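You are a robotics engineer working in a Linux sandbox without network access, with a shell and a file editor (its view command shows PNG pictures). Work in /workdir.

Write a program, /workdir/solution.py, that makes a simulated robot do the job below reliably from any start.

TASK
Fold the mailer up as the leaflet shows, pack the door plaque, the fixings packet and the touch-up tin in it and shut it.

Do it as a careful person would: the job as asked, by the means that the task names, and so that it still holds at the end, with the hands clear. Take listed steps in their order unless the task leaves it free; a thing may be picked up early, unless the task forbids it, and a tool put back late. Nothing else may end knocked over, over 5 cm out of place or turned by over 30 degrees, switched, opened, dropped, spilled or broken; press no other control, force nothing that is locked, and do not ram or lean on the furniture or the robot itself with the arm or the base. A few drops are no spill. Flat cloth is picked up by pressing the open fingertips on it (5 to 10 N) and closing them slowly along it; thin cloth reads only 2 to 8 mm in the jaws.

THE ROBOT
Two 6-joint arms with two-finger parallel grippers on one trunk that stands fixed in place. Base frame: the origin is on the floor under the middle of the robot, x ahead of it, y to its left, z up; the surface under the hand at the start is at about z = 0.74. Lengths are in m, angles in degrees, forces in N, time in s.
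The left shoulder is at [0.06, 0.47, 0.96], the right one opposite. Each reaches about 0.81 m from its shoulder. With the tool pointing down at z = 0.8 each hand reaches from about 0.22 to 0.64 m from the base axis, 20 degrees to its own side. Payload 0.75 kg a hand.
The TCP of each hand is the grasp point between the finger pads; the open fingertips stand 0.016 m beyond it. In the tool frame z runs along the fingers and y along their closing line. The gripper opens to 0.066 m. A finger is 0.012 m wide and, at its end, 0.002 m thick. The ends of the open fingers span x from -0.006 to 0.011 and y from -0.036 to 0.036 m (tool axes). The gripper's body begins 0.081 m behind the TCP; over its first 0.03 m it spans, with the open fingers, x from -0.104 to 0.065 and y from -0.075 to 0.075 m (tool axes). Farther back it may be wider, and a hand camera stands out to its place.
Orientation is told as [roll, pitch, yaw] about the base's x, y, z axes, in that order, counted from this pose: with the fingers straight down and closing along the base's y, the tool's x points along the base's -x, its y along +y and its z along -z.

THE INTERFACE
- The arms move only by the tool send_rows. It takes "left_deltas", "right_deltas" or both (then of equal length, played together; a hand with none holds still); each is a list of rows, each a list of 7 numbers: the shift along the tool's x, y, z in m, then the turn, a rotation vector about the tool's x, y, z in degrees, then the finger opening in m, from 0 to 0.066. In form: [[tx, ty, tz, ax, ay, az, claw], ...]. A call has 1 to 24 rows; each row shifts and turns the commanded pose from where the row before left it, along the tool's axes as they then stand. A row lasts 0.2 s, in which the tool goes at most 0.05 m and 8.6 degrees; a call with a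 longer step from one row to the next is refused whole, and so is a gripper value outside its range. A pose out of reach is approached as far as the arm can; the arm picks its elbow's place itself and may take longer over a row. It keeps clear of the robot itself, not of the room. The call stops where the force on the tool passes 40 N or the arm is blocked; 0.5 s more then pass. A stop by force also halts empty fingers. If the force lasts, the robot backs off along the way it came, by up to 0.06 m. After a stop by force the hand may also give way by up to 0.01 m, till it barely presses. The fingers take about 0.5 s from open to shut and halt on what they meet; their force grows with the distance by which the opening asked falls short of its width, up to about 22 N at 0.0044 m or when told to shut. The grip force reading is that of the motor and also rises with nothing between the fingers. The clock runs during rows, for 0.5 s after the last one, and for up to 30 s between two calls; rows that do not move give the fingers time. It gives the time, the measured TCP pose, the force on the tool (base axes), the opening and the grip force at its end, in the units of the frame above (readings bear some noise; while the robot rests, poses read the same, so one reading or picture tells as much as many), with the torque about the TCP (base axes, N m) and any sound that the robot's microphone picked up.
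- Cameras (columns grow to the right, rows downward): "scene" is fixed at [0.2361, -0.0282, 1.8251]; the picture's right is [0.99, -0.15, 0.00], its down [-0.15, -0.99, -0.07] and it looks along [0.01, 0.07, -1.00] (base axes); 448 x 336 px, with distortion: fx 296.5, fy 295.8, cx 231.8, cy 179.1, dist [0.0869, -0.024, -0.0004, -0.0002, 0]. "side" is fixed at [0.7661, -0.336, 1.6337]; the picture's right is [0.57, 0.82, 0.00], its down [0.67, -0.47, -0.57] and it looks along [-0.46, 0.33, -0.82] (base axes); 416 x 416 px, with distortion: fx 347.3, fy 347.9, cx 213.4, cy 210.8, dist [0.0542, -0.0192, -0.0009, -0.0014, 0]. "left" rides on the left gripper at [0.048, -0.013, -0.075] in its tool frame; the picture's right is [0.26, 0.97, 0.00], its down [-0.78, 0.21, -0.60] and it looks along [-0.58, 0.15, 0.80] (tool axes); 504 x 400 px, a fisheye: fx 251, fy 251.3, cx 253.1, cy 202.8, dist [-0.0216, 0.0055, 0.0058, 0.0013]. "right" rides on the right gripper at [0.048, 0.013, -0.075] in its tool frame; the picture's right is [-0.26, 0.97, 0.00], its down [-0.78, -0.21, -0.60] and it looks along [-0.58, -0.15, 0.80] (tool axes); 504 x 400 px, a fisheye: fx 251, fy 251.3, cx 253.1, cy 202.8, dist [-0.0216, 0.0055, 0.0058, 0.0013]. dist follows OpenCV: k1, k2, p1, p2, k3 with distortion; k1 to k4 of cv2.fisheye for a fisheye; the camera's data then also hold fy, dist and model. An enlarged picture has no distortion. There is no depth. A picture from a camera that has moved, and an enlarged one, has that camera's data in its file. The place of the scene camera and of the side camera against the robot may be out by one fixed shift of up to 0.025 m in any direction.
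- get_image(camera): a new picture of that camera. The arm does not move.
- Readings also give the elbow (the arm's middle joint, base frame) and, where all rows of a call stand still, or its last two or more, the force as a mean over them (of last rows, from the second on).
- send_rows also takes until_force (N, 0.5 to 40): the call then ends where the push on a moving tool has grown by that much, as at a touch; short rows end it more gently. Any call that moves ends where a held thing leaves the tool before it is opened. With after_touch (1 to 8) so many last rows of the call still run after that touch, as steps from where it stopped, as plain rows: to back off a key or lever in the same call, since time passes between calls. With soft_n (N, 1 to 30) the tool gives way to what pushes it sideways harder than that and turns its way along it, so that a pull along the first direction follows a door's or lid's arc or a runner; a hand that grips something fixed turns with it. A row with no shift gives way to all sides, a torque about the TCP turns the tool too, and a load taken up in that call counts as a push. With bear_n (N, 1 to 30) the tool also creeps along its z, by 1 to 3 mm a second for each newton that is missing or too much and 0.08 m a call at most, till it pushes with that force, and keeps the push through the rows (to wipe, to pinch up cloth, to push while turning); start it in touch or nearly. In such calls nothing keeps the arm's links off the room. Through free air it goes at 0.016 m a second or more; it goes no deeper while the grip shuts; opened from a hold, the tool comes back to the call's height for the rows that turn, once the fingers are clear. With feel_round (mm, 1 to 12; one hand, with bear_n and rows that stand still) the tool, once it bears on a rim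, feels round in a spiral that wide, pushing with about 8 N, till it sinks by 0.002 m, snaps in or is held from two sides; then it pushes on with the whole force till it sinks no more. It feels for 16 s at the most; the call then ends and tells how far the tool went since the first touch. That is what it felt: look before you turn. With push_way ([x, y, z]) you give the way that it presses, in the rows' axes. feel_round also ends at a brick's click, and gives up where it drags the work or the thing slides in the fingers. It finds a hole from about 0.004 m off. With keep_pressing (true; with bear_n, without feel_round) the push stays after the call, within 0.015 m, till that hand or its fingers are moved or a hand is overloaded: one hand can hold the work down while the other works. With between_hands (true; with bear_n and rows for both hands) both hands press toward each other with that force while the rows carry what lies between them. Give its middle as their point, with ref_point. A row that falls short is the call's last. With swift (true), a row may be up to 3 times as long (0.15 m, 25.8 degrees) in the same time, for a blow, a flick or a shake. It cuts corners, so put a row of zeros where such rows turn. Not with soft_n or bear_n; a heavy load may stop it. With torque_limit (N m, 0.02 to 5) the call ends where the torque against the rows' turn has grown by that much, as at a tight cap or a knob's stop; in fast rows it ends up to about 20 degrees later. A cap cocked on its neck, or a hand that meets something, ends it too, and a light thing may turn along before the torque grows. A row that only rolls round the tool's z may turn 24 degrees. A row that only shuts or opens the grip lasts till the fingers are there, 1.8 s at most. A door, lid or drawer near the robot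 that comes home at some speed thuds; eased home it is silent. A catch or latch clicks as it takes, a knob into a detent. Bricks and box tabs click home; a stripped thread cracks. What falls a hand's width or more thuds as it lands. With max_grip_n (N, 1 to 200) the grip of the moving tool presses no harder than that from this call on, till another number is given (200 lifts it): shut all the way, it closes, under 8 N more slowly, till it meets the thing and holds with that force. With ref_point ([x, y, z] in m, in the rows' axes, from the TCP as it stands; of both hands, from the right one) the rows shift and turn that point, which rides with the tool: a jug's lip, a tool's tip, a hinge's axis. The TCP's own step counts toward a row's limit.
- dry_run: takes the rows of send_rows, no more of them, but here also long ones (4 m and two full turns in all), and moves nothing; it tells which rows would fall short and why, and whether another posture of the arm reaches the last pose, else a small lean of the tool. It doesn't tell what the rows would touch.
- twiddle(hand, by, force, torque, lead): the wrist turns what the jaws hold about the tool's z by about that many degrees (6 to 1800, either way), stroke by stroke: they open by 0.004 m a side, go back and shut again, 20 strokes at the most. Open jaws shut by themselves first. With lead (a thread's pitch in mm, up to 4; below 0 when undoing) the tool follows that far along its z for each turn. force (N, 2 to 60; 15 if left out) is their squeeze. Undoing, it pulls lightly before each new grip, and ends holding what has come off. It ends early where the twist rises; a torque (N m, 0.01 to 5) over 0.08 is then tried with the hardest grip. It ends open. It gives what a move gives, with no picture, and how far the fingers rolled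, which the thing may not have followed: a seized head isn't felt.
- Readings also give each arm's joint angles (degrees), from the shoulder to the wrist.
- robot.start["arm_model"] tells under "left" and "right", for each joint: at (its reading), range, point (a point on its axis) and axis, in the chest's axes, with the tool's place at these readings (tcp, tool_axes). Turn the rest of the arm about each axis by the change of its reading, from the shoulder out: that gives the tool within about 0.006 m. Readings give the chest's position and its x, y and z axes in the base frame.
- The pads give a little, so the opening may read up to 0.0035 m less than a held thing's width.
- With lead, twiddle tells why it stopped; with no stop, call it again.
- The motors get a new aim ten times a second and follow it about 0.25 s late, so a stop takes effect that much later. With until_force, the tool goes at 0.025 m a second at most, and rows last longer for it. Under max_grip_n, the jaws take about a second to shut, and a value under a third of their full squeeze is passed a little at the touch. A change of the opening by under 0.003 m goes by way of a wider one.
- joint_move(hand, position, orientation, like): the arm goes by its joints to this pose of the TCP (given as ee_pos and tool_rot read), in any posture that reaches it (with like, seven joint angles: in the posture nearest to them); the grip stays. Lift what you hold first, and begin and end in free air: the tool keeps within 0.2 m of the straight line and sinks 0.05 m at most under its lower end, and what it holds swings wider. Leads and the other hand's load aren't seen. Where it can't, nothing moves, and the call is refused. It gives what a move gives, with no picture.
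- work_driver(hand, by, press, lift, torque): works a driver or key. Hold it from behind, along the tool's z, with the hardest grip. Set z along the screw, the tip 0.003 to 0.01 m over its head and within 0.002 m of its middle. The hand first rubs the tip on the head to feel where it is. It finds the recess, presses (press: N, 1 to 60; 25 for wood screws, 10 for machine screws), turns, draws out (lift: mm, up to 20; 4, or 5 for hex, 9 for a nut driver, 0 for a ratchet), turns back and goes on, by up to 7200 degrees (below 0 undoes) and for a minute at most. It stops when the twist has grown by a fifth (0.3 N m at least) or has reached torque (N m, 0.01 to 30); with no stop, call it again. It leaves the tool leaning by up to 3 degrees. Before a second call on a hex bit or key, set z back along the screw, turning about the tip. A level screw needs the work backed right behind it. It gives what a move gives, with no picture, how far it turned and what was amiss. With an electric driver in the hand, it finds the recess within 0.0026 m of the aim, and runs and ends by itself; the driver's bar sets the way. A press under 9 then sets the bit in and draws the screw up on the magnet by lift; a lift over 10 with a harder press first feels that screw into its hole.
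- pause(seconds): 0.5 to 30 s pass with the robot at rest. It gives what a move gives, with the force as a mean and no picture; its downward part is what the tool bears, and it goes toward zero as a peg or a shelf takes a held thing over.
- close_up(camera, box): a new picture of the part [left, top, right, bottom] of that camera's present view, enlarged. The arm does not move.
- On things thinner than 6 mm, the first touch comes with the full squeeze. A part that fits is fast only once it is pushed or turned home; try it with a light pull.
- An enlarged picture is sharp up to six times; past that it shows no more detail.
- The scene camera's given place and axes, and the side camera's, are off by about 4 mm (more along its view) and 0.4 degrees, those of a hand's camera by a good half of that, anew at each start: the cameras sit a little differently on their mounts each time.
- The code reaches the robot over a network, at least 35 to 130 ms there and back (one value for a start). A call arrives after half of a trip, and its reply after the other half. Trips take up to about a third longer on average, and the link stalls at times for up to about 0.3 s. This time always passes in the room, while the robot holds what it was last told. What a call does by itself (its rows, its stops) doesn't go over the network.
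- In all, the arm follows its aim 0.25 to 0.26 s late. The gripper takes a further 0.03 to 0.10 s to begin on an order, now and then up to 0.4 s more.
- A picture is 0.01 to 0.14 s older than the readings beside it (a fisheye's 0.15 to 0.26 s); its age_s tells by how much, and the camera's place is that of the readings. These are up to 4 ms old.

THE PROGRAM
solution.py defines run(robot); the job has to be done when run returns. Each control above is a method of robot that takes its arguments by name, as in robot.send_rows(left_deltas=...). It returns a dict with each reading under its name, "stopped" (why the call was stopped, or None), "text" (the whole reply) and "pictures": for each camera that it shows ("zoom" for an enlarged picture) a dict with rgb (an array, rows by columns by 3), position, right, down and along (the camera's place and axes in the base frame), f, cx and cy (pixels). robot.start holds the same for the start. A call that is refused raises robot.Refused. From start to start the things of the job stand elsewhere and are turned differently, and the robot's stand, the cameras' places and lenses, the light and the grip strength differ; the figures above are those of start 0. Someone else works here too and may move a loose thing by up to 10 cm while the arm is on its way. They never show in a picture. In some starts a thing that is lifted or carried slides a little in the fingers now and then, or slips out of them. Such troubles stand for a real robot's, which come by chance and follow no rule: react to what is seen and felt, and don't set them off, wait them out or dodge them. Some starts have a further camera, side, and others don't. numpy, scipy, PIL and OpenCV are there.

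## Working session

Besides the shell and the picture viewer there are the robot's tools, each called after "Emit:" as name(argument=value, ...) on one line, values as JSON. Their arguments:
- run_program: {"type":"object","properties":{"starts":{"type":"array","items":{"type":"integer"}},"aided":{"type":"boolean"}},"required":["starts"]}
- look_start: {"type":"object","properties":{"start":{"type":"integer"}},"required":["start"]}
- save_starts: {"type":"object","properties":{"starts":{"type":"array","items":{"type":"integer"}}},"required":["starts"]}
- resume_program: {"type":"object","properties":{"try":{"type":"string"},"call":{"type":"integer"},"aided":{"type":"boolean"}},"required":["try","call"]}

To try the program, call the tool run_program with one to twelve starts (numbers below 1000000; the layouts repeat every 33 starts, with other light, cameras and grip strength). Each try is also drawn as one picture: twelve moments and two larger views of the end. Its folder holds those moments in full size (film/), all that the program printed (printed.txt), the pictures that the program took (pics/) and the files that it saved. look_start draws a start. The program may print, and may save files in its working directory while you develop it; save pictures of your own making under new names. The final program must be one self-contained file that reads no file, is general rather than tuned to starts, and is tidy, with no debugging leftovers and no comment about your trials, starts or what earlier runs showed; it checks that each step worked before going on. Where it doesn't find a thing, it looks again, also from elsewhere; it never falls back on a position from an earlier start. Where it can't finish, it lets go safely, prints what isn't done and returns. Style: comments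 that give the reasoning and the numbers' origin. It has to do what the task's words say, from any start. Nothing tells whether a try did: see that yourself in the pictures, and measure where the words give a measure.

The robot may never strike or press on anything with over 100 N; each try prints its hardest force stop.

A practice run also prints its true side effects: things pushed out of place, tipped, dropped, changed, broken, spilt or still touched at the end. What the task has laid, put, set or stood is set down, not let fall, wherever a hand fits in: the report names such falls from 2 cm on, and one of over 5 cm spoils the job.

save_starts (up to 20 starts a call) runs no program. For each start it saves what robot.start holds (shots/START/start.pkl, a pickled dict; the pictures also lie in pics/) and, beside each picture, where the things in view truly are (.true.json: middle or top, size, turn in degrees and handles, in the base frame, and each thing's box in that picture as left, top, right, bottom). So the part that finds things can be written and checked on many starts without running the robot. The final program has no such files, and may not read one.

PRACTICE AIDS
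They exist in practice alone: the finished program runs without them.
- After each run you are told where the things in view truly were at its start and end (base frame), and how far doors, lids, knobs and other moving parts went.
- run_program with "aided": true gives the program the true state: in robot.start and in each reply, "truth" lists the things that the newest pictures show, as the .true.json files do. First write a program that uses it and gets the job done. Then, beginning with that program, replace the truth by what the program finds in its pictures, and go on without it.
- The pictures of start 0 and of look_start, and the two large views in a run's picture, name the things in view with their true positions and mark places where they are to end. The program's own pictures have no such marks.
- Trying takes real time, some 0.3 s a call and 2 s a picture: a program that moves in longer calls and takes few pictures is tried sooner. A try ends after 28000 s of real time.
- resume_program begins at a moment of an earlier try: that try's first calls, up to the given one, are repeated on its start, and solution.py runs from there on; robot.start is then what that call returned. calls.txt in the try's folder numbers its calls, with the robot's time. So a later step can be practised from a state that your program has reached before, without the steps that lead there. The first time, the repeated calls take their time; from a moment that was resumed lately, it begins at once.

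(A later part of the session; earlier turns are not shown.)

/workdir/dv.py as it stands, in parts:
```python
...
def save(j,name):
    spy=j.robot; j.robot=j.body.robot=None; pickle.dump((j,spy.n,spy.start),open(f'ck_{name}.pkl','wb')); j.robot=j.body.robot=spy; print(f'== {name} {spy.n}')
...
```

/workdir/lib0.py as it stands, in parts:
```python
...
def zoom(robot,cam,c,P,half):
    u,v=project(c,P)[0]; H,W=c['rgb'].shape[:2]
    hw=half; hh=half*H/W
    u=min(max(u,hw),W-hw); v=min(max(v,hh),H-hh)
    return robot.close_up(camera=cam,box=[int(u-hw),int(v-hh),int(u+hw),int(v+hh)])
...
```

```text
truly, parts that move: mailer left back ear turns from 90 (shut) to 0 (open) degrees: 0 at the start, 0 to 163.5 on the way, 89.5 at the end; mailer right front ear turns from 90 (shut) to 0 (open) degrees: -0 at the start, -32.1 to 164.1 on the way, 89.5 at the end; mailer left outer wall turns from 90 (shut) to 0 (open) degrees: -0 at the start, -0 to 90.4 on the way, 89.6 at the end; mailer left wall top turns from 90 (shut) to 0 (open) degrees: 0 at the start, 0 to 98.4 on the way, 88 at the end; mailer back wall turns from 90 (shut) to 0 (open) degrees: -0 at the start, -0.1 to 90.1 on the way, 89.3 at the end; mailer left lid wing turns from 90 (shut) to 0 (open) degrees: 0 at the start, 0 to 166.2 on the way, 93.2 at the end; mailer left inner wall turns from 90 (shut) to 0 (open) degrees: 0 at the start, -0.1 to 100.3 on the way, 91.4 at the end; mailer right wall top turns from 90 (shut) to 0 (open) degrees: 0 at the start, 0 to 88.2 on the way, 82.1 at the end
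The mailer is folded, packed and shut.

start 1024: the program ran to its end; ended at 262 s after 159 calls; force stops 0; side effects: mailer right inner is still touched; picture: runs/124_start1024/film.png
truly, at the start (base frame, m): mailer middle [0.383, -0.05, 0.741], turned -109.0 degrees; door plaque middle [0.424, 0.266, 0.748], turned 150.0 degrees; mailer inside top [0.387, -0.052, 0.743], turned -109.0 degrees; fixings packet middle [0.599, -0.337, 0.748], turned 40.0 degrees; touch-up tin middle [0.461, -0.292, 0.748], turned 168.0 degrees; mailer left front ear middle [0.34, 0.085, 0.741], turned to -0.0 degrees (shut 90.0, open 0.0); mailer right back ear middle [0.426, -0.186, 0.741], turned to 0.0 degrees (shut 90.0, open 0.0); mailer right inner wall middle [0.318, -0.237, 0.741], turned to 0.0 degrees (shut 90.0, open 0.0); mailer right wall top middle [0.33, -0.203, 0.741], turned to 0.0 degrees (shut 90.0, open 0.0); mailer right lid wing middle [0.51, -0.207, 0.741], turned to 0.0 degrees (shut 90.0, open 0.0); mailer left outer wall middle [0.424, 0.069, 0.741], turned to -0.0 degrees (shut 90.0, open 0.0); mailer left wall top middle [0.436, 0.102, 0.741], turned to 0.0 degrees (shut 90.0, open 0.0); mailer right outer wall middle [0.341, -0.169, 0.741], turned to -0.0 degrees (shut 90.0, open 0.0); mailer left inner wall middle [0.448, 0.136, 0.741], turned to 0.0 degrees (shut 90.0, open 0.0); mailer front wall middle [0.302, -0.022, 0.741], turned to 0.0 degrees (shut 90.0, open 0.0); mailer left back ear middle [0.501, 0.029, 0.741], turned to 0.0 degrees (shut 90.0, open 0.0)
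truly, at the end (base frame, m): mailer middle [0.339, 0.036, 0.757], turned -143.0 degrees; door plaque middle [0.299, 0.357, 0.748], turned 90.0 degrees; mailer inside top [0.342, 0.033, 0.757], turned -143.0 degrees; fixings packet middle [0.39, -0.442, 0.748], turned 60.0 degrees; touch-up tin middle [0.497, -0.364, 0.748], turned 149.0 degrees; mailer right lid wing middle [0.356, -0.16, 0.766], turned to 9.5 degrees (shut 90.0, open 0.0); mailer left front ear middle [0.397, 0.107, 0.797], turned to 91.6 degrees (shut 90.0, open 0.0); mailer front wall middle [0.312, 0.072, 0.804], turned to 86.6 degrees (shut 90.0, open 0.0); mailer right back ear middle [0.298, -0.098, 0.749], turned to -1.5 degrees (shut 90.0, open 0.0); mailer tuck flap middle [0.489, -0.161, 0.768], turned to 0.1 degrees (shut 90.0, open 0.0); mailer right inner wall middle [0.182, -0.083, 0.757], turned to -0.0 degrees (shut 90.0, open 0.0); mailer right wall top middle [0.21, -0.062, 0.757], turned to -0.4 degrees (shut 90.0, open 0.0); mailer lid middle [0.44, -0.097, 0.762], turned to -10.6 degrees (shut 90.0, open 0.0); mailer left outer wall middle [0.439, 0.112, 0.757], turned to 0.2 degrees (shut 90.0, open 0.0); mailer left wall top middle [0.468, 0.134, 0.757], turned to 0.4 degrees (shut 90.0, open 0.0); mailer left inner wall middle [0.496, 0.155, 0.758], turned to 0.4 degrees (shut 90.0, open 0.0)
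truly, parts that move: mailer left front ear turns from 90 (shut) to 0 (open) degrees: -0 at the start, -32.8 to 161.5 on the way, 91.6 at the end; mailer right back ear turns from 90 (shut) to 0 (open) degrees: 0 at the start, -3.3 to 1.4 on the way, -1.5 at the end; mailer right inner wall turns from 90 (shut) to 0 (open) degrees: 0 at the start, 0 to 0 on the way, -0 at the end; mailer right wall top turns from 90 (shut) to 0 (open) degrees: 0 at the start, -0.4 to 0.6 on the way, -0.4 at the end; mailer right lid wing turns from 90 (shut) to 0 (open) degrees: 0 at the start, 0 to 21.9 on the way, 9.5 at the end; mailer left outer wall turns from 90 (shut) to 0 (open) degrees: -0 at the start, -1.2 to 1.3 on the way, 0.2 at the end; mailer left wall top turns from 90 (shut) to 0 (open) degrees: 0 at the start, 0 to 1.1 on the way, 0.4 at the end; mailer right outer wall turns from 90 (shut) to 0 (open) degrees: -0 at the start, -0 to 1.4 on the way, -0 at the end
Stopped because the left hand cannot reach [0.579 0.157 0.815]. Not done: folding the ears and side walls; folding the lid's flaps; packing; shutting the lid.

start 1025: the program ran to its end; ended at 719 s after 462 calls; force stops 1, the hardest at 40 N; side effects: none; picture: runs/124_start1025/film.png
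truly, at the start (base frame, m): mailer middle [0.341, -0.007, 0.741], turned -122.0 degrees; door plaque middle [0.405, 0.362, 0.748], turned -95.0 degrees; mailer inside top [0.344, -0.009, 0.743], turned -122.0 degrees; fixings packet middle [0.349, -0.301, 0.748], turned -12.0 degrees; touch-up tin middle [0.465, -0.303, 0.748], turned -112.0 degrees; mailer right back ear middle [0.352, -0.149, 0.741], turned to 0.0 degrees (shut 90.0, open 0.0); mailer right lid wing middle [0.429, -0.188, 0.741], turned to 0.0 degrees (shut 90.0, open 0.0); mailer left front ear middle [0.329, 0.135, 0.741], turned to -0.0 degrees (shut 90.0, open 0.0); mailer right inner wall middle [0.236, -0.174, 0.741], turned to 0.0 degrees (shut 90.0, open 0.0); mailer right wall top middle [0.254, -0.144, 0.741], turned to 0.0 degrees (shut 90.0, open 0.0); mailer left outer wall middle [0.408, 0.1, 0.741], turned to -0.0 degrees (shut 90.0, open 0.0); mailer right outer wall middle [0.274, -0.114, 0.741], turned to -0.0 degrees (shut 90.0, open 0.0); mailer left wall top middle [0.427, 0.13, 0.741], turned to 0.0 degrees (shut 90.0, open 0.0); mailer front wall middle [0.268, 0.039, 0.741], turned to 0.0 degrees (shut 90.0, open 0.0); mailer left inner wall middle [0.446, 0.16, 0.741], turned to 0.0 degrees (shut 90.0, open 0.0); mailer back wall middle [0.414, -0.053, 0.741], turned to -0.0 degrees (shut 90.0, open 0.0)
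truly, at the end (base frame, m): mailer middle [0.362, -0.001, 0.741], turned -86.0 degrees; door plaque middle [0.36, 0.003, 0.751], turned -87.0 degrees; mailer inside top [0.366, -0.001, 0.743], turned -86.0 degrees; fixings packet middle [0.358, 0.032, 0.767], turned 92.0 degrees; touch-up tin middle [0.36, -0.035, 0.767], turned 74.0 degrees; mailer left wall top middle [0.356, 0.089, 0.807], turned to 85.2 degrees (shut 90.0, open 0.0); mailer right wall top middle [0.368, -0.091, 0.807], turned to 86.4 degrees (shut 90.0, open 0.0); mailer left front ear middle [0.327, 0.087, 0.772], turned to 89.5 degrees (shut 90.0, open 0.0); mailer left outer wall middle [0.356, 0.092, 0.774], turned to 89.6 degrees (shut 90.0, open 0.0); mailer left inner wall middle [0.357, 0.085, 0.775], turned to 94.2 degrees (shut 90.0, open 0.0); mailer right front ear middle [0.339, -0.093, 0.772], turned to 89.5 degrees (shut 90.0, open 0.0); mailer left lid wing middle [0.36, 0.079, 0.78], turned to 94.0 degrees (shut 90.0, open 0.0); mailer right outer wall middle [0.369, -0.094, 0.774], turned to 89.6 degrees (shut 90.0, open 0.0); mailer left back ear middle [0.387, 0.091, 0.773], turned to 89.5 degrees (shut 90.0, open 0.0); mailer right inner wall middle [0.368, -0.087, 0.775], turned to 92.9 degrees (shut 90.0, open 0.0); mailer right lid wing middle [0.371, -0.082, 0.78], turned to 92.5 degrees (shut 90.0, open 0.0)
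truly, parts that move: mailer right back ear turns from 90 (shut) to 0 (open) degrees: 0 at the start, 0 to 158.2 on the way, 89.5 at the end; mailer right lid wing turns from 90 (shut) to 0 (open) degrees: 0 at the start, -10 to 164.9 on the way, 92.5 at the end; mailer left front ear turns from 90 (shut) to 0 (open) degrees: -0 at the start, -40.1 to 161.8 on the way, 89.5 at the end; mailer right inner wall turns from 90 (shut) to 0 (open) degrees: 0 at the start, 0 to 101.4 on the way, 92.9 at the end; mailer right wall top turns from 90 (shut) to 0 (open) degrees: 0 at the start, 0 to 86.6 on the way, 86.4 at the end; mailer left outer wall turns from 90 (shut) to 0 (open) degrees: -0 at the start, -0 to 90.4 on the way, 89.6 at the end; mailer right outer wall turns from 90 (shut) to 0 (open) degrees: -0 at the start, -0 to 90.4 on the way, 89.6 at the end; mailer left wall top turns from 90 (shut) to 0 (open) degrees: 0 at the start, 0 to 98.5 on the way, 85.2 at the end
The mailer is folded, packed and shut.

start 1026: the program ran to its end; ended at 728 s after 433 calls; force stops 0; side effects: none; picture: runs/124_start1026/film.png
truly, at the start (base frame, m): mailer middle [0.31, -0.024, 0.741], turned -67.0 degrees; door plaque middle [0.455, 0.358, 0.748], turned -46.0 degrees; mailer inside top [0.313, -0.023, 0.743], turned -67.0 degrees; fixings packet middle [0.566, -0.276, 0.748], turned -33.0 degrees; touch-up tin middle [0.415, -0.314, 0.748], turned -36.0 degrees; mailer left back ear middle [0.344, 0.114, 0.741], turned to 0.0 degrees (shut 90.0, open 0.0); mailer right outer wall middle [0.359, -0.14, 0.741], turned to -0.0 degrees (shut 90.0, open 0.0); mailer right front ear middle [0.276, -0.162, 0.741], turned to -0.0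 degrees (shut 90.0, open 0.0); mailer right wall top middle [0.373, -0.173, 0.741], turned to 0.0 degrees (shut 90.0, open 0.0); mailer left outer wall middle [0.261, 0.092, 0.741], turned to -0.0 degrees (shut 90.0, open 0.0); mailer left wall top middle [0.247, 0.125, 0.741], turned to 0.0 degrees (shut 90.0, open 0.0); mailer right inner wall middle [0.387, -0.206, 0.741], turned to 0.0 degrees (shut 90.0, open 0.0); mailer left lid wing middle [0.426, 0.14, 0.741], turned to 0.0 degrees (shut 90.0, open 0.0); mailer left inner wall middle [0.233, 0.157, 0.741], turned to 0.0 degrees (shut 90.0, open 0.0); mailer back wall middle [0.39, 0.009, 0.741], turned to -0.0 degrees (shut 90.0, open 0.0); mailer right back ear middle [0.432, -0.096, 0.741], turned to 0.0 degrees (shut 90.0, open 0.0)
truly, at the end (base frame, m): mailer middle [0.365, 0.002, 0.741], turned -89.0 degrees; door plaque middle [0.366, 0.009, 0.751], turned -89.0 degrees; mailer inside top [0.369, 0.002, 0.743], turned -89.0 degrees; fixings packet middle [0.364, 0.036, 0.767], turned 90.0 degrees; touch-up tin middle [0.37, -0.031, 0.767], turned 125.0 degrees; mailer right wall top middle [0.368, -0.088, 0.807], turned to 86.9 degrees (shut 90.0, open 0.0); mailer left wall top middle [0.363, 0.092, 0.807], turned to 84.9 degrees (shut 90.0, open 0.0); mailer right front ear middle [0.338, -0.089, 0.772], turned to 89.5 degrees (shut 90.0, open 0.0); mailer left front ear middle [0.334, 0.092, 0.772], turned to 89.5 degrees (shut 90.0, open 0.0); mailer right outer wall middle [0.368, -0.091, 0.774], turned to 89.6 degrees (shut 90.0, open 0.0); mailer left outer wall middle [0.363, 0.096, 0.774], turned to 89.6 degrees (shut 90.0, open 0.0); mailer right inner wall middle [0.367, -0.084, 0.775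], turned to 92.4 degrees (shut 90.0, open 0.0); mailer left inner wall middle [0.363, 0.089, 0.775], turned to 94.4 degrees (shut 90.0, open 0.0); mailer left lid wing middle [0.367, 0.083, 0.78], turned to 92.6 degrees (shut 90.0, open 0.0); mailer right lid wing middle [0.371, -0.078, 0.78], turned to 95.1 degrees (shut 90.0, open 0.0); mailer left back ear middle [0.394, 0.093, 0.773], turned to 89.5 degrees (shut 90.0, open 0.0)
truly, parts that move: mailer left back ear turns from 90 (shut) to 0 (open) degrees: 0 at the start, 0 to 159.6 on the way, 89.5 at the end; mailer right outer wall turns from 90 (shut) to 0 (open) degrees: -0 at the start, -0 to 90.4 on the way, 89.6 at the end; mailer right front ear turns from 90 (shut) to 0 (open) degrees: -0 at the start, -31.2 to 160.5 on the way, 89.5 at the end; mailer right wall top turns from 90 (shut) to 0 (open) degrees: 0 at the start, 0 to 87.8 on the way, 86.9 at the end; mailer left outer wall turns from 90 (shut) to 0 (open) degrees: -0 at the start, -0.2 to 90.4 on the way, 89.6 at the end; mailer left wall top turns from 90 (shut) to 0 (open) degrees: 0 at the start, 0 to 98.2 on the way, 84.9 at the end; mailer right inner wall turns from 90 (shut) to 0 (open) degrees: 0 at the start, 0 to 108.8 on the way, 92.4 at the end; mailer left lid wing turns from 90 (shut) to 0 (open) degrees: 0 at the start, 0 to 165.4 on the way, 92.6 at the end
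The mailer is folded, packed and shut.

start 1027: the program ran to its end; ended at 720 s after 448 calls; force stops 3, the hardest at 40 N; side effects: none; picture: runs/124_start1027/film.png
truly, at the start (base frame, m): mailer middle [0.271, -0.022, 0.741], turned -90.0 degrees; door plaque middle [0.577, 0.314, 0.748], turned 75.0 degrees; mailer inside top [0.275, -0.022, 0.743], turned -90.0 degrees; fixings packet middle [0.375, -0.393, 0.748], turned 36.0 degrees; touch-up tin middle [0.541, -0.231, 0.748], turned -26.0 degrees; mailer left back ear middle [0.356, 0.092, 0.741], turned to 0.0 degrees (shut 90.0, open 0.0); mailer left outer wall middle [0.271, 0.104, 0.741], turned to -0.0 degrees (shut 90.0, open 0.0); mailer left wall top middle [0.271, 0.14, 0.741], turned to 0.0 degrees (shut 90.0, open 0.0); mailer left lid wing middle [0.442, 0.085, 0.741], turned to 0.0 degrees (shut 90.0, open 0.0); mailer left inner wall middle [0.271, 0.175, 0.741], turned to 0.0 degrees (shut 90.0, open 0.0); mailer back wall middle [0.358, -0.022, 0.741], turned to -0.0 degrees (shut 90.0, open 0.0); mailer left front ear middle [0.186, 0.091, 0.741], turned to -0.0 degrees (shut 90.0, open 0.0); mailer lid middle [0.443, -0.021, 0.741], turned to -0.0 degrees (shut 90.0, open 0.0); mailer front wall middle [0.185, -0.023, 0.741], turned to -0.0 degrees (shut 90.0, open 0.0); mailer tuck flap middle [0.524, -0.021, 0.741], turned to -0.0 degrees (shut 90.0, open 0.0); mailer right wall top middle [0.272, -0.184, 0.741], turned to 0.0 degrees (shut 90.0, open 0.0)
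truly, at the end (base frame, m): mailer middle [0.369, 0.001, 0.741], turned -86.0 degrees; door plaque middle [0.365, 0.001, 0.751], turned 94.0 degrees; mailer inside top [0.373, 0.001, 0.743], turned -86.0 degrees; fixings packet middle [0.365, 0.033, 0.767], turned 93.0 degrees; touch-up tin middle [0.374, -0.034, 0.767], turned 95.0 degrees; mailer left wall top middle [0.362, 0.091, 0.807], turned to 83.0 degrees (shut 90.0, open 0.0); mailer right wall top middle [0.375, -0.089, 0.807], turned to 83.8 degrees (shut 90.0, open 0.0); mailer left front ear middle [0.333, 0.088, 0.772], turned to 89.5 degrees (shut 90.0, open 0.0); mailer left outer wall middle [0.362, 0.094, 0.774], turned to 89.6 degrees (shut 90.0, open 0.0); mailer right front ear middle [0.346, -0.091, 0.772], turned to 89.5 degrees (shut 90.0, open 0.0); mailer left inner wall middle [0.362, 0.087, 0.775], turned to 96.3 degrees (shut 90.0, open 0.0); mailer left lid wing middle [0.366, 0.081, 0.78], turned to 93.2 degrees (shut 90.0, open 0.0); mailer right outer wall middle [0.376, -0.093, 0.774], turned to 89.6 degrees (shut 90.0, open 0.0); mailer left back ear middle [0.393, 0.093, 0.773], turned to 89.5 degrees (shut 90.0, open 0.0); mailer right inner wall middle [0.375, -0.086, 0.775], turned to 95.6 degrees (shut 90.0, open 0.0); mailer right lid wing middle [0.378, -0.08, 0.78], turned to 92.2 degrees (shut 90.0, open 0.0)
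truly, parts that move: mailer left back ear turns from 90 (shut) to 0 (open) degrees: 0 at the start, 0 to 157.4 on the way, 89.5 at the end; mailer left outer wall turns from 90 (shut) to 0 (open) degrees: -0 at the start, -0 to 90.3 on the way, 89.6 at the end; mailer left wall top turns from 90 (shut) to 0 (open) degrees: 0 at the start, 0 to 98.1 on the way, 83 at the end; mailer left lid wing turns from 90 (shut) to 0 (open) degrees: 0 at the start, -0.4 to 166.1 on the way, 93.2 at the end; mailer left inner wall turns from 90 (shut) to 0 (open) degrees: 0 at the start, -0.2 to 100.8 on the way, 96.3 at the end; mailer back wall turns from 90 (shut) to 0 (open) degrees: -0 at the start, -0.1 to 91.2 on the way, 89.3 at the end; mailer left front ear turns from 90 (shut) to 0 (open) degrees: -0 at the start, -35.8 to 164 on the way, 89.5 at the end; mailer lid turns from 90 (shut) to 0 (open) degrees: -0 at the start, -47.8 to 99.4 on the way, 93.1 at the end
The mailer is folded, packed and shut.

start 1028: the program ran to its end; ended at 680 s after 414 calls; force stops 4, the hardest at 40 N; side effects: none; picture: runs/124_start1028/film.png
truly, at the start (base frame, m): mailer middle [0.265, -0.021, 0.741], turned -77.0 degrees; door plaque middle [0.302, 0.376, 0.748], turned 155.0 degrees; mailer inside top [0.269, -0.02, 0.743], turned -77.0 degrees; fixings packet middle [0.289, -0.426, 0.748], turned -122.0 degrees; touch-up tin middle [0.353, -0.333, 0.748], turned -156.0 degrees; mailer back wall middle [0.349, -0.001, 0.741], turned to -0.0 degrees (shut 90.0, open 0.0); mailer lid middle [0.432, 0.019, 0.741], turned to -0.0 degrees (shut 90.0, open 0.0); mailer left back ear middle [0.322, 0.11, 0.741], turned to 0.0 degrees (shut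 90.0, open 0.0); mailer left lid wing middle [0.407, 0.122, 0.741], turned to 0.0 degrees (shut 90.0, open 0.0); mailer right back ear middle [0.374, -0.112, 0.741], turned to 0.0 degrees (shut 90.0, open 0.0); mailer right inner wall middle [0.311, -0.212, 0.741], turned to 0.0 degrees (shut 90.0, open 0.0); mailer left outer wall middle [0.236, 0.102, 0.741], turned to -0.0 degrees (shut 90.0, open 0.0); mailer right lid wing middle [0.456, -0.084, 0.741], turned to 0.0 degrees (shut 90.0, open 0.0); mailer tuck flap middle [0.511, 0.038, 0.741], turned to -0.0 degrees (shut 90.0, open 0.0); mailer left wall top middle [0.228, 0.137, 0.741], turned to 0.0 degrees (shut 90.0, open 0.0); mailer right outer wall middle [0.294, -0.143, 0.741], turned to -0.0 degrees (shut 90.0, open 0.0)
truly, at the end (base frame, m): mailer middle [0.359, 0.006, 0.741], turned -84.0 degrees; door plaque middle [0.358, 0.01, 0.751], turned 95.0 degrees; mailer inside top [0.363, 0.006, 0.743], turned -84.0 degrees; fixings packet middle [0.352, 0.04, 0.767], turned 95.0 degrees; touch-up tin middle [0.36, -0.03, 0.767], turned 9.0 degrees; mailer left wall top middle [0.349, 0.095, 0.807], turned to 85.2 degrees (shut 90.0, open 0.0); mailer right wall top middle [0.368, -0.084, 0.807], turned to 89.7 degrees (shut 90.0, open 0.0); mailer left outer wall middle [0.349, 0.099, 0.774], turned to 89.6 degrees (shut 90.0, open 0.0); mailer left front ear middle [0.32, 0.092, 0.772], turned to 89.5 degrees (shut 90.0, open 0.0); mailer left inner wall middle [0.349, 0.091, 0.775], turned to 94.1 degrees (shut 90.0, open 0.0); mailer left lid wing middle [0.354, 0.085, 0.78], turned to 95.1 degrees (shut 90.0, open 0.0); mailer right front ear middle [0.339, -0.087, 0.772], turned to 89.5 degrees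 (shut 90.0, open 0.0); mailer left back ear middle [0.379, 0.098, 0.773], turned to 89.5 degrees (shut 90.0, open 0.0); mailer right outer wall middle [0.369, -0.087, 0.774], turned to 89.6 degrees (shut 90.0, open 0.0); mailer right inner wall middle [0.368, -0.08, 0.775], turned to 89.6 degrees (shut 90.0, open 0.0); mailer right lid wing middle [0.371, -0.075, 0.78], turned to 90.8 degrees (shut 90.0, open 0.0)
truly, parts that move: mailer back wall turns from 90 (shut) to 0 (open) degrees: -0 at the start, -0.1 to 89.3 on the way, 89.3 at the end; mailer lid turns from 90 (shut) to 0 (open) degrees: -0 at the start, -50.8 to 98.7 on the way, 93.1 at the end; mailer left back ear turns from 90 (shut) to 0 (open) degrees: 0 at the start, 0 to 157.7 on the way, 89.5 at the end; mailer left lid wing turns from 90 (shut) to 0 (open) degrees: 0 at the start, 0 to 166.5 on the way, 95.1 at the end; mailer right back ear turns from 90 (shut) to 0 (open) degrees: 0 at the start, 0 to 158.2 on the way, 89.5 at the end; mailer right inner wall turns from 90 (shut) to 0 (open) degrees: 0 at the start, 0 to 110.2 on the way, 89.6 at the end; mailer left outer wall turns from 90 (shut) to 0 (open) degrees: -0 at the start, -0 to 90.4 on the way, 89.6 at the end; mailer right lid wing turns from 90 (shut) to 0 (open) degrees: 0 at the start, -17.3 to 163.7 on the way, 90.8 at the end
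The mailer is folded, packed and shut.

start 1029: the program ran to its end; ended at 674 s after 432 calls; force stops 1, the hardest at 40 N; side effects: none; picture: runs/124_start1029/film.png
truly, at the start (base frame, m): mailer middle [0.322, -0.033, 0.741], turned -63.0 degrees; door plaque middle [0.334, 0.364, 0.748], turned -43.0 degrees; mailer inside top [0.326, -0.031, 0.743], turned -63.0 degrees; fixings packet middle [0.528, -0.239, 0.748], turned -66.0 degrees; touch-up tin middle [0.571, -0.356, 0.748], turned -69.0 degrees; mailer left back ear middle [0.347, 0.107, 0.741], turned to 0.0 degrees (shut 90.0, open 0.0); mailer left outer wall middle [0.266, 0.08, 0.741], turned to -0.0 degrees (shut 90.0, open 0.0); mailer right wall top middle [0.394, -0.178, 0.741], turned to 0.0 degrees (shut 90.0, open 0.0); mailer right inner wall middle [0.41, -0.209, 0.741], turned to 0.0 degrees (shut 90.0, open 0.0); mailer left lid wing middle [0.428, 0.138, 0.741], turned to 0.0 degrees (shut 90.0, open 0.0); mailer left wall top middle [0.25, 0.112, 0.741], turned to 0.0 degrees (shut 90.0, open 0.0); mailer right outer wall middle [0.378, -0.146, 0.741], turned to -0.0 degrees (shut 90.0, open 0.0); mailer right front ear middle [0.297, -0.173, 0.741], turned to -0.0 degrees (shut 90.0, open 0.0); mailer back wall middle [0.4, 0.006, 0.741], turned to -0.0 degrees (shut 90.0, open 0.0); mailer left inner wall middle [0.234, 0.143, 0.741], turned to 0.0 degrees (shut 90.0, open 0.0); mailer lid middle [0.475, 0.044, 0.741], turned to -0.0 degrees (shut 90.0, open 0.0)
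truly, at the end (base frame, m): mailer middle [0.363, 0.002, 0.741], turned -85.0 degrees; door plaque middle [0.359, 0.008, 0.751], turned 95.0 degrees; mailer inside top [0.367, 0.002, 0.743], turned -85.0 degrees; fixings packet middle [0.357, 0.038, 0.767], turned -85.0 degrees; touch-up tin middle [0.369, -0.029, 0.767], turned 76.0 degrees; mailer left wall top middle [0.355, 0.092, 0.807], turned to 86.3 degrees (shut 90.0, open 0.0); mailer right wall top middle [0.37, -0.088, 0.807], turned to 89.1 degrees (shut 90.0, open 0.0); mailer left outer wall middle [0.355, 0.095, 0.774], turned to 89.6 degrees (shut 90.0, open 0.0); mailer left front ear middle [0.326, 0.089, 0.772], turned to 89.5 degrees (shut 90.0, open 0.0); mailer left inner wall middle [0.356, 0.088, 0.775], turned to 93.0 degrees (shut 90.0, open 0.0); mailer right front ear middle [0.341, -0.09, 0.772], turned to 89.5 degrees (shut 90.0, open 0.0); mailer left lid wing middle [0.359, 0.082, 0.78], turned to 94.2 degrees (shut 90.0, open 0.0); mailer right outer wall middle [0.371, -0.091, 0.774], turned to 89.6 degrees (shut 90.0, open 0.0); mailer left back ear middle [0.386, 0.094, 0.773], turned to 89.5 degrees (shut 90.0, open 0.0); mailer right inner wall middle [0.37, -0.084, 0.775], turned to 90.2 degrees (shut 90.0, open 0.0); mailer right lid wing middle [0.373, -0.078, 0.78], turned to 92.2 degrees (shut 90.0, open 0.0)
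truly, parts that move: mailer left back ear turns from 90 (shut) to 0 (open) degrees: 0 at the start, 0 to 157 on the way, 89.5 at the end; mailer left outer wall turns from 90 (shut) to 0 (open) degrees: -0 at the start, -6.1 to 90.4 on the way, 89.6 at the end; mailer right wall top turns from 90 (shut) to 0 (open) degrees: 0 at the start, 0 to 98.6 on the way, 89.1 at the end; mailer right inner wall turns from 90 (shut) to 0 (open) degrees: 0 at the start, 0 to 107.2 on the way, 90.2 at the end; mailer left lid wing turns from 90 (shut) to 0 (open) degrees: 0 at the start, 0 to 166.7 on the way, 94.2 at the end; mailer left wall top turns from 90 (shut) to 0 (open) degrees: 0 at the start, 0 to 98.9 on the way, 86.3 at the end; mailer right outer wall turns from 90 (shut) to 0 (open) degrees: -0 at the start, -0 to 90.4 on the way, 89.6 at the end; mailer right front ear turns from 90 (shut) to 0 (open) degrees: -0 at the start, -28.3 to 158.7 on the way, 89.5 at the end
The mailer is folded, packed and shut.

start 1030: the program ran to its end; ended at 131 s after 106 calls; force stops 1, the hardest at 40 N; side effects: mailer lid is still touched; picture: runs/124_start1030/film.png
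truly, at the start (base frame, m): mailer middle [0.28, -0.018, 0.741], turned -79.0 degrees; door plaque middle [0.461, 0.282, 0.748], turned 5.0 degrees; mailer inside top [0.284, -0.018, 0.743], turned -79.0 degrees; fixings packet middle [0.263, -0.335, 0.748], turned 150.0 degrees; touch-up tin middle [0.466, -0.322, 0.748], turned -9.0 degrees; mailer left back ear middle [0.341, 0.11, 0.741], turned to 0.0 degrees (shut 90.0, open 0.0); mailer left outer wall middle [0.255, 0.105, 0.741], turned to -0.0 degrees (shut 90.0, open 0.0); mailer back wall middle [0.365, -0.001, 0.741], turned to -0.0 degrees (shut 90.0, open 0.0); mailer left lid wing middle [0.427, 0.119, 0.741], turned to 0.0 degrees (shut 90.0, open 0.0); mailer left wall top middle [0.248, 0.14, 0.741], turned to 0.0 degrees (shut 90.0, open 0.0); mailer left inner wall middle [0.241, 0.175, 0.741], turned to 0.0 degrees (shut 90.0, open 0.0); mailer lid middle [0.448, 0.015, 0.741], turned to -0.0 degrees (shut 90.0, open 0.0); mailer left front ear middle [0.174, 0.076, 0.741], turned to -0.0 degrees (shut 90.0, open 0.0); mailer front wall middle [0.195, -0.035, 0.741], turned to 0.0 degrees (shut 90.0, open 0.0); mailer right inner wall middle [0.319, -0.212, 0.741], turned to 0.0 degrees (shut 90.0, open 0.0); mailer tuck flap middle [0.528, 0.031, 0.741], turned to -0.0 degrees (shut 90.0, open 0.0)
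truly, at the end (base frame, m): mailer middle [0.301, -0.026, 0.742], turned -110.0 degrees; door plaque middle [0.3, 0.36, 0.748], turned 30.0 degrees; mailer inside top [0.305, -0.028, 0.743], turned -110.0 degrees; fixings packet middle [0.263, -0.335, 0.748], turned 150.0 degrees; touch-up tin middle [0.466, -0.322, 0.748], turned -9.0 degrees; mailer right lid wing middle [0.427, -0.183, 0.742], turned to 1.3 degrees (shut 90.0, open 0.0); mailer left lid wing middle [0.498, 0.016, 0.742], turned to 0.7 degrees (shut 90.0, open 0.0); mailer lid middle [0.463, -0.083, 0.741], turned to 0.1 degrees (shut 90.0, open 0.0); mailer tuck flap middle [0.539, -0.111, 0.742], turned to 0.7 degrees (shut 90.0, open 0.0); mailer right back ear middle [0.343, -0.162, 0.742], turned to 0.0 degrees (shut 90.0, open 0.0); mailer back wall middle [0.383, -0.055, 0.742], turned to -0.2 degrees (shut 90.0, open 0.0); mailer left back ear middle [0.419, 0.053, 0.742], turned to 0.3 degrees (shut 90.0, open 0.0); mailer right outer wall middle [0.259, -0.145, 0.742], turned to -0.0 degrees (shut 90.0, open 0.0); mailer right wall top middle [0.247, -0.179, 0.742], turned to 0.1 degrees (shut 90.0, open 0.0); mailer left outer wall middle [0.343, 0.093, 0.742], turned to 0.0 degrees (shut 90.0, open 0.0); mailer right inner wall middle [0.235, -0.212, 0.742], turned to 0.0 degrees (shut 90.0, open 0.0)
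truly, parts that move: mailer left back ear turns from 90 (shut) to 0 (open) degrees: 0 at the start, 0 to 0.3 on the way, 0.3 at the end; mailer left outer wall turns from 90 (shut) to 0 (open) degrees: -0 at the start, -0 to -0 on the way, 0 at the end; mailer back wall turns from 90 (shut) to 0 (open) degrees: -0 at the start, -0.2 to -0 on the way, -0.2 at the end; mailer left lid wing turns from 90 (shut) to 0 (open) degrees: 0 at the start, 0 to 0.7 on the way, 0.7 at the end; mailer left wall top turns from 90 (shut) to 0 (open) degrees: 0 at the start, 0 to 0.7 on the way, 0.7 at the end; mailer left inner wall turns from 90 (shut) to 0 (open) degrees: 0 at the start, -0.1 to 0 on the way, -0.1 at the end; mailer lid turns from 90 (shut) to 0 (open) degrees: -0 at the start, -0 to 0.1 on the way, 0.1 at the end; mailer left front ear turns from 90 (shut) to 0 (open) degrees: -0 at the start, -0 to 0.1 on the way, 0.1 at the end
Stopped because the wing does not come off the table. Not done: raising the front and back walls; folding the ears and side walls; folding the lid's flaps; packing; shutting the lid.
The hands could not be drawn clear: stopped in row 2 (left hand): the force on the tool passed its limit at 40 N (the readings are from after the stop); the commanded pose is now the measured one.

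start 1031: the program ran to its end; ended at 688 s after 433 calls; force stops 4, the hardest at 56 N; side effects: none; picture: runs/124_start1031/film.png
truly, at the start (base frame, m): mailer middle [0.289, -0.03, 0.741], turned -78.0 degrees; door plaque middle [0.52, 0.224, 0.748], turned 157.0 degrees; mailer inside top [0.292, -0.029, 0.743], turned -78.0 degrees; fixings packet middle [0.574, -0.38, 0.748], turned 175.0 degrees; touch-up tin middle [0.463, -0.189, 0.748], turned 29.0 degrees; mailer left back ear middle [0.349, 0.099, 0.741], turned to 0.0 degrees (shut 90.0, open 0.0); mailer back wall middle [0.373, -0.012, 0.741], turned to -0.0 degrees (shut 90.0, open 0.0); mailer left outer wall middle [0.263, 0.094, 0.741], turned to -0.0 degrees (shut 90.0, open 0.0); mailer left lid wing middle [0.435, 0.109, 0.741], turned to 0.0 degrees (shut 90.0, open 0.0); mailer lid middle [0.456, 0.005, 0.741], turned to -0.0 degrees (shut 90.0, open 0.0); mailer left wall top middle [0.256, 0.129, 0.741], turned to 0.0 degrees (shut 90.0, open 0.0); mailer left inner wall middle [0.248, 0.163, 0.741], turned to 0.0 degrees (shut 90.0, open 0.0); mailer left front ear middle [0.182, 0.064, 0.741], turned to -0.0 degrees (shut 90.0, open 0.0); mailer front wall middle [0.204, -0.047, 0.741], turned to -0.0 degrees (shut 90.0, open 0.0); mailer right back ear middle [0.395, -0.124, 0.741], turned to 0.0 degrees (shut 90.0, open 0.0); mailer tuck flap middle [0.536, 0.022, 0.741], turned to -0.0 degrees (shut 90.0, open 0.0)
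truly, at the end (base frame, m): mailer middle [0.357, -0.001, 0.741], turned -87.0 degrees; door plaque middle [0.357, 0.003, 0.751], turned 92.0 degrees; mailer inside top [0.361, -0.001, 0.743], turned -87.0 degrees; fixings packet middle [0.351, 0.035, 0.767], turned -88.0 degrees; touch-up tin middle [0.354, -0.037, 0.767], turned -166.0 degrees; mailer left wall top middle [0.353, 0.089, 0.807], turned to 88.6 degrees (shut 90.0, open 0.0); mailer right wall top middle [0.361, -0.091, 0.807], turned to 89.8 degrees (shut 90.0, open 0.0); mailer right front ear middle [0.332, -0.092, 0.772], turned to 89.5 degrees (shut 90.0, open 0.0); mailer left front ear middle [0.324, 0.088, 0.772], turned to 89.5 degrees (shut 90.0, open 0.0); mailer left outer wall middle [0.353, 0.093, 0.774], turned to 89.6 degrees (shut 90.0, open 0.0); mailer right outer wall middle [0.361, -0.094, 0.774], turned to 89.6 degrees (shut 90.0, open 0.0); mailer left inner wall middle [0.353, 0.085, 0.775], turned to 90.8 degrees (shut 90.0, open 0.0); mailer left lid wing middle [0.357, 0.08, 0.78], turned to 93.5 degrees (shut 90.0, open 0.0); mailer right inner wall middle [0.361, -0.087, 0.775], turned to 89.6 degrees (shut 90.0, open 0.0); mailer right lid wing middle [0.364, -0.082, 0.78], turned to 91.5 degrees (shut 90.0, open 0.0); mailer left back ear middle [0.383, 0.091, 0.773], turned to 89.5 degrees (shut 90.0, open 0.0)
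truly, parts that move: mailer left back ear turns from 90 (shut) to 0 (open) degrees: 0 at the start, 0 to 162.3 on the way, 89.5 at the end; mailer back wall turns from 90 (shut) to 0 (open) degrees: -0 at the start, -0.1 to 90.4 on the way, 89.3 at the end; mailer left outer wall turns from 90 (shut) to 0 (open) degrees: -0 at the start, -0 to 90.4 on the way, 89.6 at the end; mailer left lid wing turns from 90 (shut) to 0 (open) degrees: 0 at the start, 0 to 166.8 on the way, 93.5 at the end; mailer lid turns from 90 (shut) to 0 (open) degrees: -0 at the start, -50.8 to 98.7 on the way, 93.1 at the end; mailer left wall top turns from 90 (shut) to 0 (open) degrees: 0 at the start, 0 to 96.8 on the way, 88.6 at the end; mailer left inner wall turns from 90 (shut) to 0 (open) degrees: 0 at the start, -0.1 to 99 on the way, 90.8 at the end; mailer left front ear turns from 90 (shut) to 0 (open) degrees: -0 at the start, -29 to 163 on the way, 89.5 at the end
The mailer is folded, packed and shut.

start 1032: the program ran to its end; ended at 733 s after 442 calls; force stops 0; side effects: none; picture: runs/124_start1032/film.png
truly, at the start (base frame, m): mailer middle [0.313, 0.031, 0.741], turned -60.0 degrees; door plaque middle [0.442, 0.286, 0.748], turned -54.0 degrees; mailer inside top [0.316, 0.033, 0.743], turned -60.0 degrees; fixings packet middle [0.285, -0.203, 0.748], turned 90.0 degrees; touch-up tin middle [0.42, -0.276, 0.748], turned -68.0 degrees; mailer left back ear middle [0.33, 0.172, 0.741], turned to 0.0 degrees (shut 90.0, open 0.0); mailer back wall middle [0.388, 0.074, 0.741], turned to -0.0 degrees (shut 90.0, open 0.0); mailer left outer wall middle [0.25, 0.14, 0.741], turned to -0.0 degrees (shut 90.0, open 0.0); mailer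 left wall top middle [0.232, 0.171, 0.741], turned to 0.0 degrees (shut 90.0, open 0.0); mailer left lid wing middle [0.409, 0.208, 0.741], turned to 0.0 degrees (shut 90.0, open 0.0); mailer lid middle [0.462, 0.116, 0.741], turned to -0.0 degrees (shut 90.0, open 0.0); mailer left inner wall middle [0.215, 0.202, 0.741], turned to 0.0 degrees (shut 90.0, open 0.0); mailer left front ear middle [0.182, 0.087, 0.741], turned to -0.0 degrees (shut 90.0, open 0.0); mailer front wall middle [0.238, -0.012, 0.741], turned to 0.0 degrees (shut 90.0, open 0.0); mailer right back ear middle [0.443, -0.026, 0.741], turned to 0.0 degrees (shut 90.0, open 0.0); mailer right outer wall middle [0.375, -0.079, 0.741], turned to -0.0 degrees (shut 90.0, open 0.0)
truly, at the end (base frame, m): mailer middle [0.357, 0.001, 0.741], turned -87.0 degrees; door plaque middle [0.356, 0.003, 0.751], turned -86.0 degrees; mailer inside top [0.361, 0.002, 0.743], turned -87.0 degrees; fixings packet middle [0.353, 0.033, 0.767], turned 93.0 degrees; touch-up tin middle [0.36, -0.034, 0.767], turned 51.0 degrees; mailer left wall top middle [0.352, 0.091, 0.807], turned to 87.3 degrees (shut 90.0, open 0.0); mailer right wall top middle [0.362, -0.089, 0.807], turned to 83.8 degrees (shut 90.0, open 0.0); mailer left front ear middle [0.322, 0.09, 0.772], turned to 89.5 degrees (shut 90.0, open 0.0); mailer left outer wall middle [0.351, 0.095, 0.774], turned to 89.6 degrees (shut 90.0, open 0.0); mailer left inner wall middle [0.352, 0.088, 0.775], turned to 92.1 degrees (shut 90.0, open 0.0); mailer right front ear middle [0.333, -0.09, 0.772], turned to 89.5 degrees (shut 90.0, open 0.0); mailer left lid wing middle [0.356, 0.081, 0.781], turned to 95.6 degrees (shut 90.0, open 0.0); mailer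 right outer wall middle [0.362, -0.092, 0.774], turned to 89.6 degrees (shut 90.0, open 0.0); mailer left back ear middle [0.382, 0.093, 0.773], turned to 89.5 degrees (shut 90.0, open 0.0); mailer right inner wall middle [0.362, -0.085, 0.775], turned to 95.5 degrees (shut 90.0, open 0.0); mailer right lid wing middle [0.365, -0.079, 0.78], turned to 93.1 degrees (shut 90.0, open 0.0)
truly, parts that move: mailer left back ear turns from 90 (shut) to 0 (open) degrees: 0 at the start, 0 to 159.7 on the way, 89.5 at the end; mailer back wall turns from 90 (shut) to 0 (open) degrees: -0 at the start, -0.1 to 90.4 on the way, 89.3 at the end; mailer left outer wall turns from 90 (shut) to 0 (open) degrees: -0 at the start, -0 to 90.4 on the way, 89.6 at the end; mailer left wall top turns from 90 (shut) to 0 (open) degrees: 0 at the start, 0 to 99.2 on the way, 87.3 at the end; mailer left lid wing turns from 90 (shut) to 0 (open) degrees: 0 at the start, 0 to 165.3 on the way, 95.6 at the end; mailer lid turns from 90 (shut) to 0 (open) degrees: -0 at the start, -47.2 to 99 on the way, 93.1 at the end; mailer left inner wall turns from 90 (shut) to 0 (open) degrees: 0 at the start, -0.1 to 103 on the way, 92.1 at the end; mailer left front ear turns from 90 (shut) to 0 (open) degrees: -0 at the start, -30.6 to 161.6 on the way, 89.5 at the end
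The mailer is folded, packed and shut.
```

```bash
cd /workdir; tail -36 runs/124_start1024/calls.txt | paste - - - -; echo; tail -62 runs/124_start1030/calls.txt | paste - - - -; python3 - <<'E'
from PIL import Image, ImageDraw
import glob
W,H=420,315
im=Image.new('RGB',(W*4,H*4))
a=sorted(glob.glob('runs/124_start1024/pics/*zoom.png'))[-8:]
b=sorted(glob.glob('runs/124_start1030/pics/*zoom.png')); r=sorted(glob.glob('runs/124_start1030/pics/*right.png')); l=sorted(glob.glob('runs/124_start1030/pics/*left.png'))
for i,n in enumerate(a+[b[-6],b[-5],b[-1],r[-6],r[-5],r[-1],l[-6],l[-1]]):
    p=Image.open(n).convert('RGB').resize((W,H))
    ImageDraw.Draw(p).text((5,5),n[14:],fill=(255,255,0))
    im.paste(p,(W*(i%4),H*(i//4)))
im.save('view/b.png')
E
grep -n "def lid_tip" -B1 -A32 src/p4_poses.py
```

```text
124 202.6 s pause	125 203.8 s send_rows	126 207.3 s send_rows	127 208.9 s send_rows
128 210.3 s send_rows	129 214.4 s send_rows	130 214.5 s close_up	131 214.6 s get_image
132 214.7 s get_image	133 217.6 s send_rows	134 218.6 s send_rows	135 219.6 s send_rows
136 220.6 s send_rows	137 224.3 s send_rows	138 224.4 s close_up	139 224.5 s get_image
140 224.7 s get_image	141 228.6 s send_rows	142 231.2 s pause	143 233.4 s send_rows
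144 234.7 s send_rows	145 234.8 s close_up	146 234.9 s get_image	147 235.1 s get_image
148 240.4 s send_rows	149 241.7 s send_rows	150 244.9 s send_rows	151 246.3 s send_rows
152 250.7 s send_rows	153 250.8 s close_up	154 251.0 s get_image	155 251.1 s get_image
156 253.4 s send_rows	157 255.2 s send_rows	158 260.6 s send_rows	159 262.0 s send_rows

45 54.8 s send_rows	46 55.8 s send_rows	47 56.8 s send_rows	48 58.2 s send_rows
49 60.2 s send_rows	50 62.2 s send_rows	51 63.6 s send_rows	52 66.0 s send_rows
53 67.2 s send_rows	54 69.8 s send_rows	55 71.3 s send_rows	56 71.4 s close_up
57 74.0 s send_rows	58 78.3 s send_rows	59 80.8 s send_rows	60 80.9 s close_up
61 84.0 s send_rows	62 84.1 s close_up	63 84.2 s get_image	64 84.4 s get_image
65 85.5 s send_rows	66 86.4 s send_rows	67 87.4 s send_rows	68 88.4 s send_rows
69 89.4 s send_rows	70 91.8 s send_rows	71 93.6 s send_rows	72 95.0 s send_rows
73 96.6 s send_rows	74 98.2 s send_rows	75 98.3 s close_up	76 98.4 s get_image
77 98.5 s get_image	78 101.3 s send_rows	79 102.7 s send_rows	80 104.3 s send_rows
81 105.9 s send_rows	82 106.0 s close_up	83 106.1 s get_image	84 106.2 s get_image
85 108.9 s send_rows	86 110.3 s send_rows	87 111.9 s send_rows	88 113.5 s send_rows
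89 113.6 s close_up	90 113.7 s get_image	91 113.8 s get_image	92 116.6 s send_rows
93 118.0 s send_rows	94 119.6 s send_rows	95 121.2 s send_rows	96 121.2 s close_up
97 121.4 s get_image	98 121.5 s get_image	99 124.2 s send_rows	100 125.6 s send_rows
101 127.2 s send_rows	102 128.8 s send_rows	103 128.9 s close_up	104 129.0 s get_image
105 129.2 s get_image	106 130.8 s send_rows		
59-
60:def lid_tip(z, force=0):
61-    """The left hand pins the lid, in line with the push on the right wing."""
62-    return way((-50, 176, z), *leaning(30, 215), push=(0, 0, -force))
63-
64-
65-def wing_end(wing, gap, dig=0, up=0, z=None):
66-    """A right fingertip `gap` off the outer edge of the right wing; it pushes `dig` N into that edge."""
67-    Q = turn(-EY, wing)
68-    tip = Q @ [55.3 + gap, 0, -1] + [82, 179, 1.5]
69-    tip[2] = tip[2] if z is None else z
70-    return way(tip, leaning(10, 0)[0], -EX, 40, -1, Q @ [-dig, 0, up])
71-
72-
73-def wing_edge(back, gap, lean, up=0, z=None, depth=-1):
74-    """A right fingertip `gap` off the slanting rear edge of that wing, as the back crease stands at `back`."""
75-    Q, outward = turn(EX, back), unit([0.348, 0.937, 0])
76-    tip = Q @ (np.array([110, 152.6, depth]) + gap * outward) + [0, 54, 1.5]
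77-    tip[2] = tip[2] if z is None else z
78-    return way(tip, leaning(lean, 69.6)[0], -outward, 40, -1, up * Q[:, 2])
79-
80-
81-def back_fork(back, X=75, r=56, depth=-1.5, grip=36, load=0):
82-    """The right hand's lower finger under the back wall's right corner, r from its crease."""
83-    Q = turn(EX, back)
84-    swing, rise = np.interp(back, [20, 62], [27, 35]), np.interp(back, [15, 28, 40, 50, 62], [25, 20, 10, 3, -2])
85-    z = -Q @ [cos(swing) * cos(rise), sin(swing) * cos(rise), sin(rise)]
86-    return way(Q @ [X, r, depth] + [0, 54, 1.5], z, -Q[:, 2], grip, 1, Q[:, 2] * load * moment(WALL, back, 45) / r)
87-
88-
89-def back_pinch(back, down=0, pitch=0):
90-    """The same fingers shut on that corner; the floor is tipped up by `pitch` about the front crease."""
91-    w = shifted(shut(back_fork(back, grip=3)), 0, 108 * (cos(pitch) - 1), 108 * sin(pitch))
92-    return pushing(w, (0, 0, -down))
```

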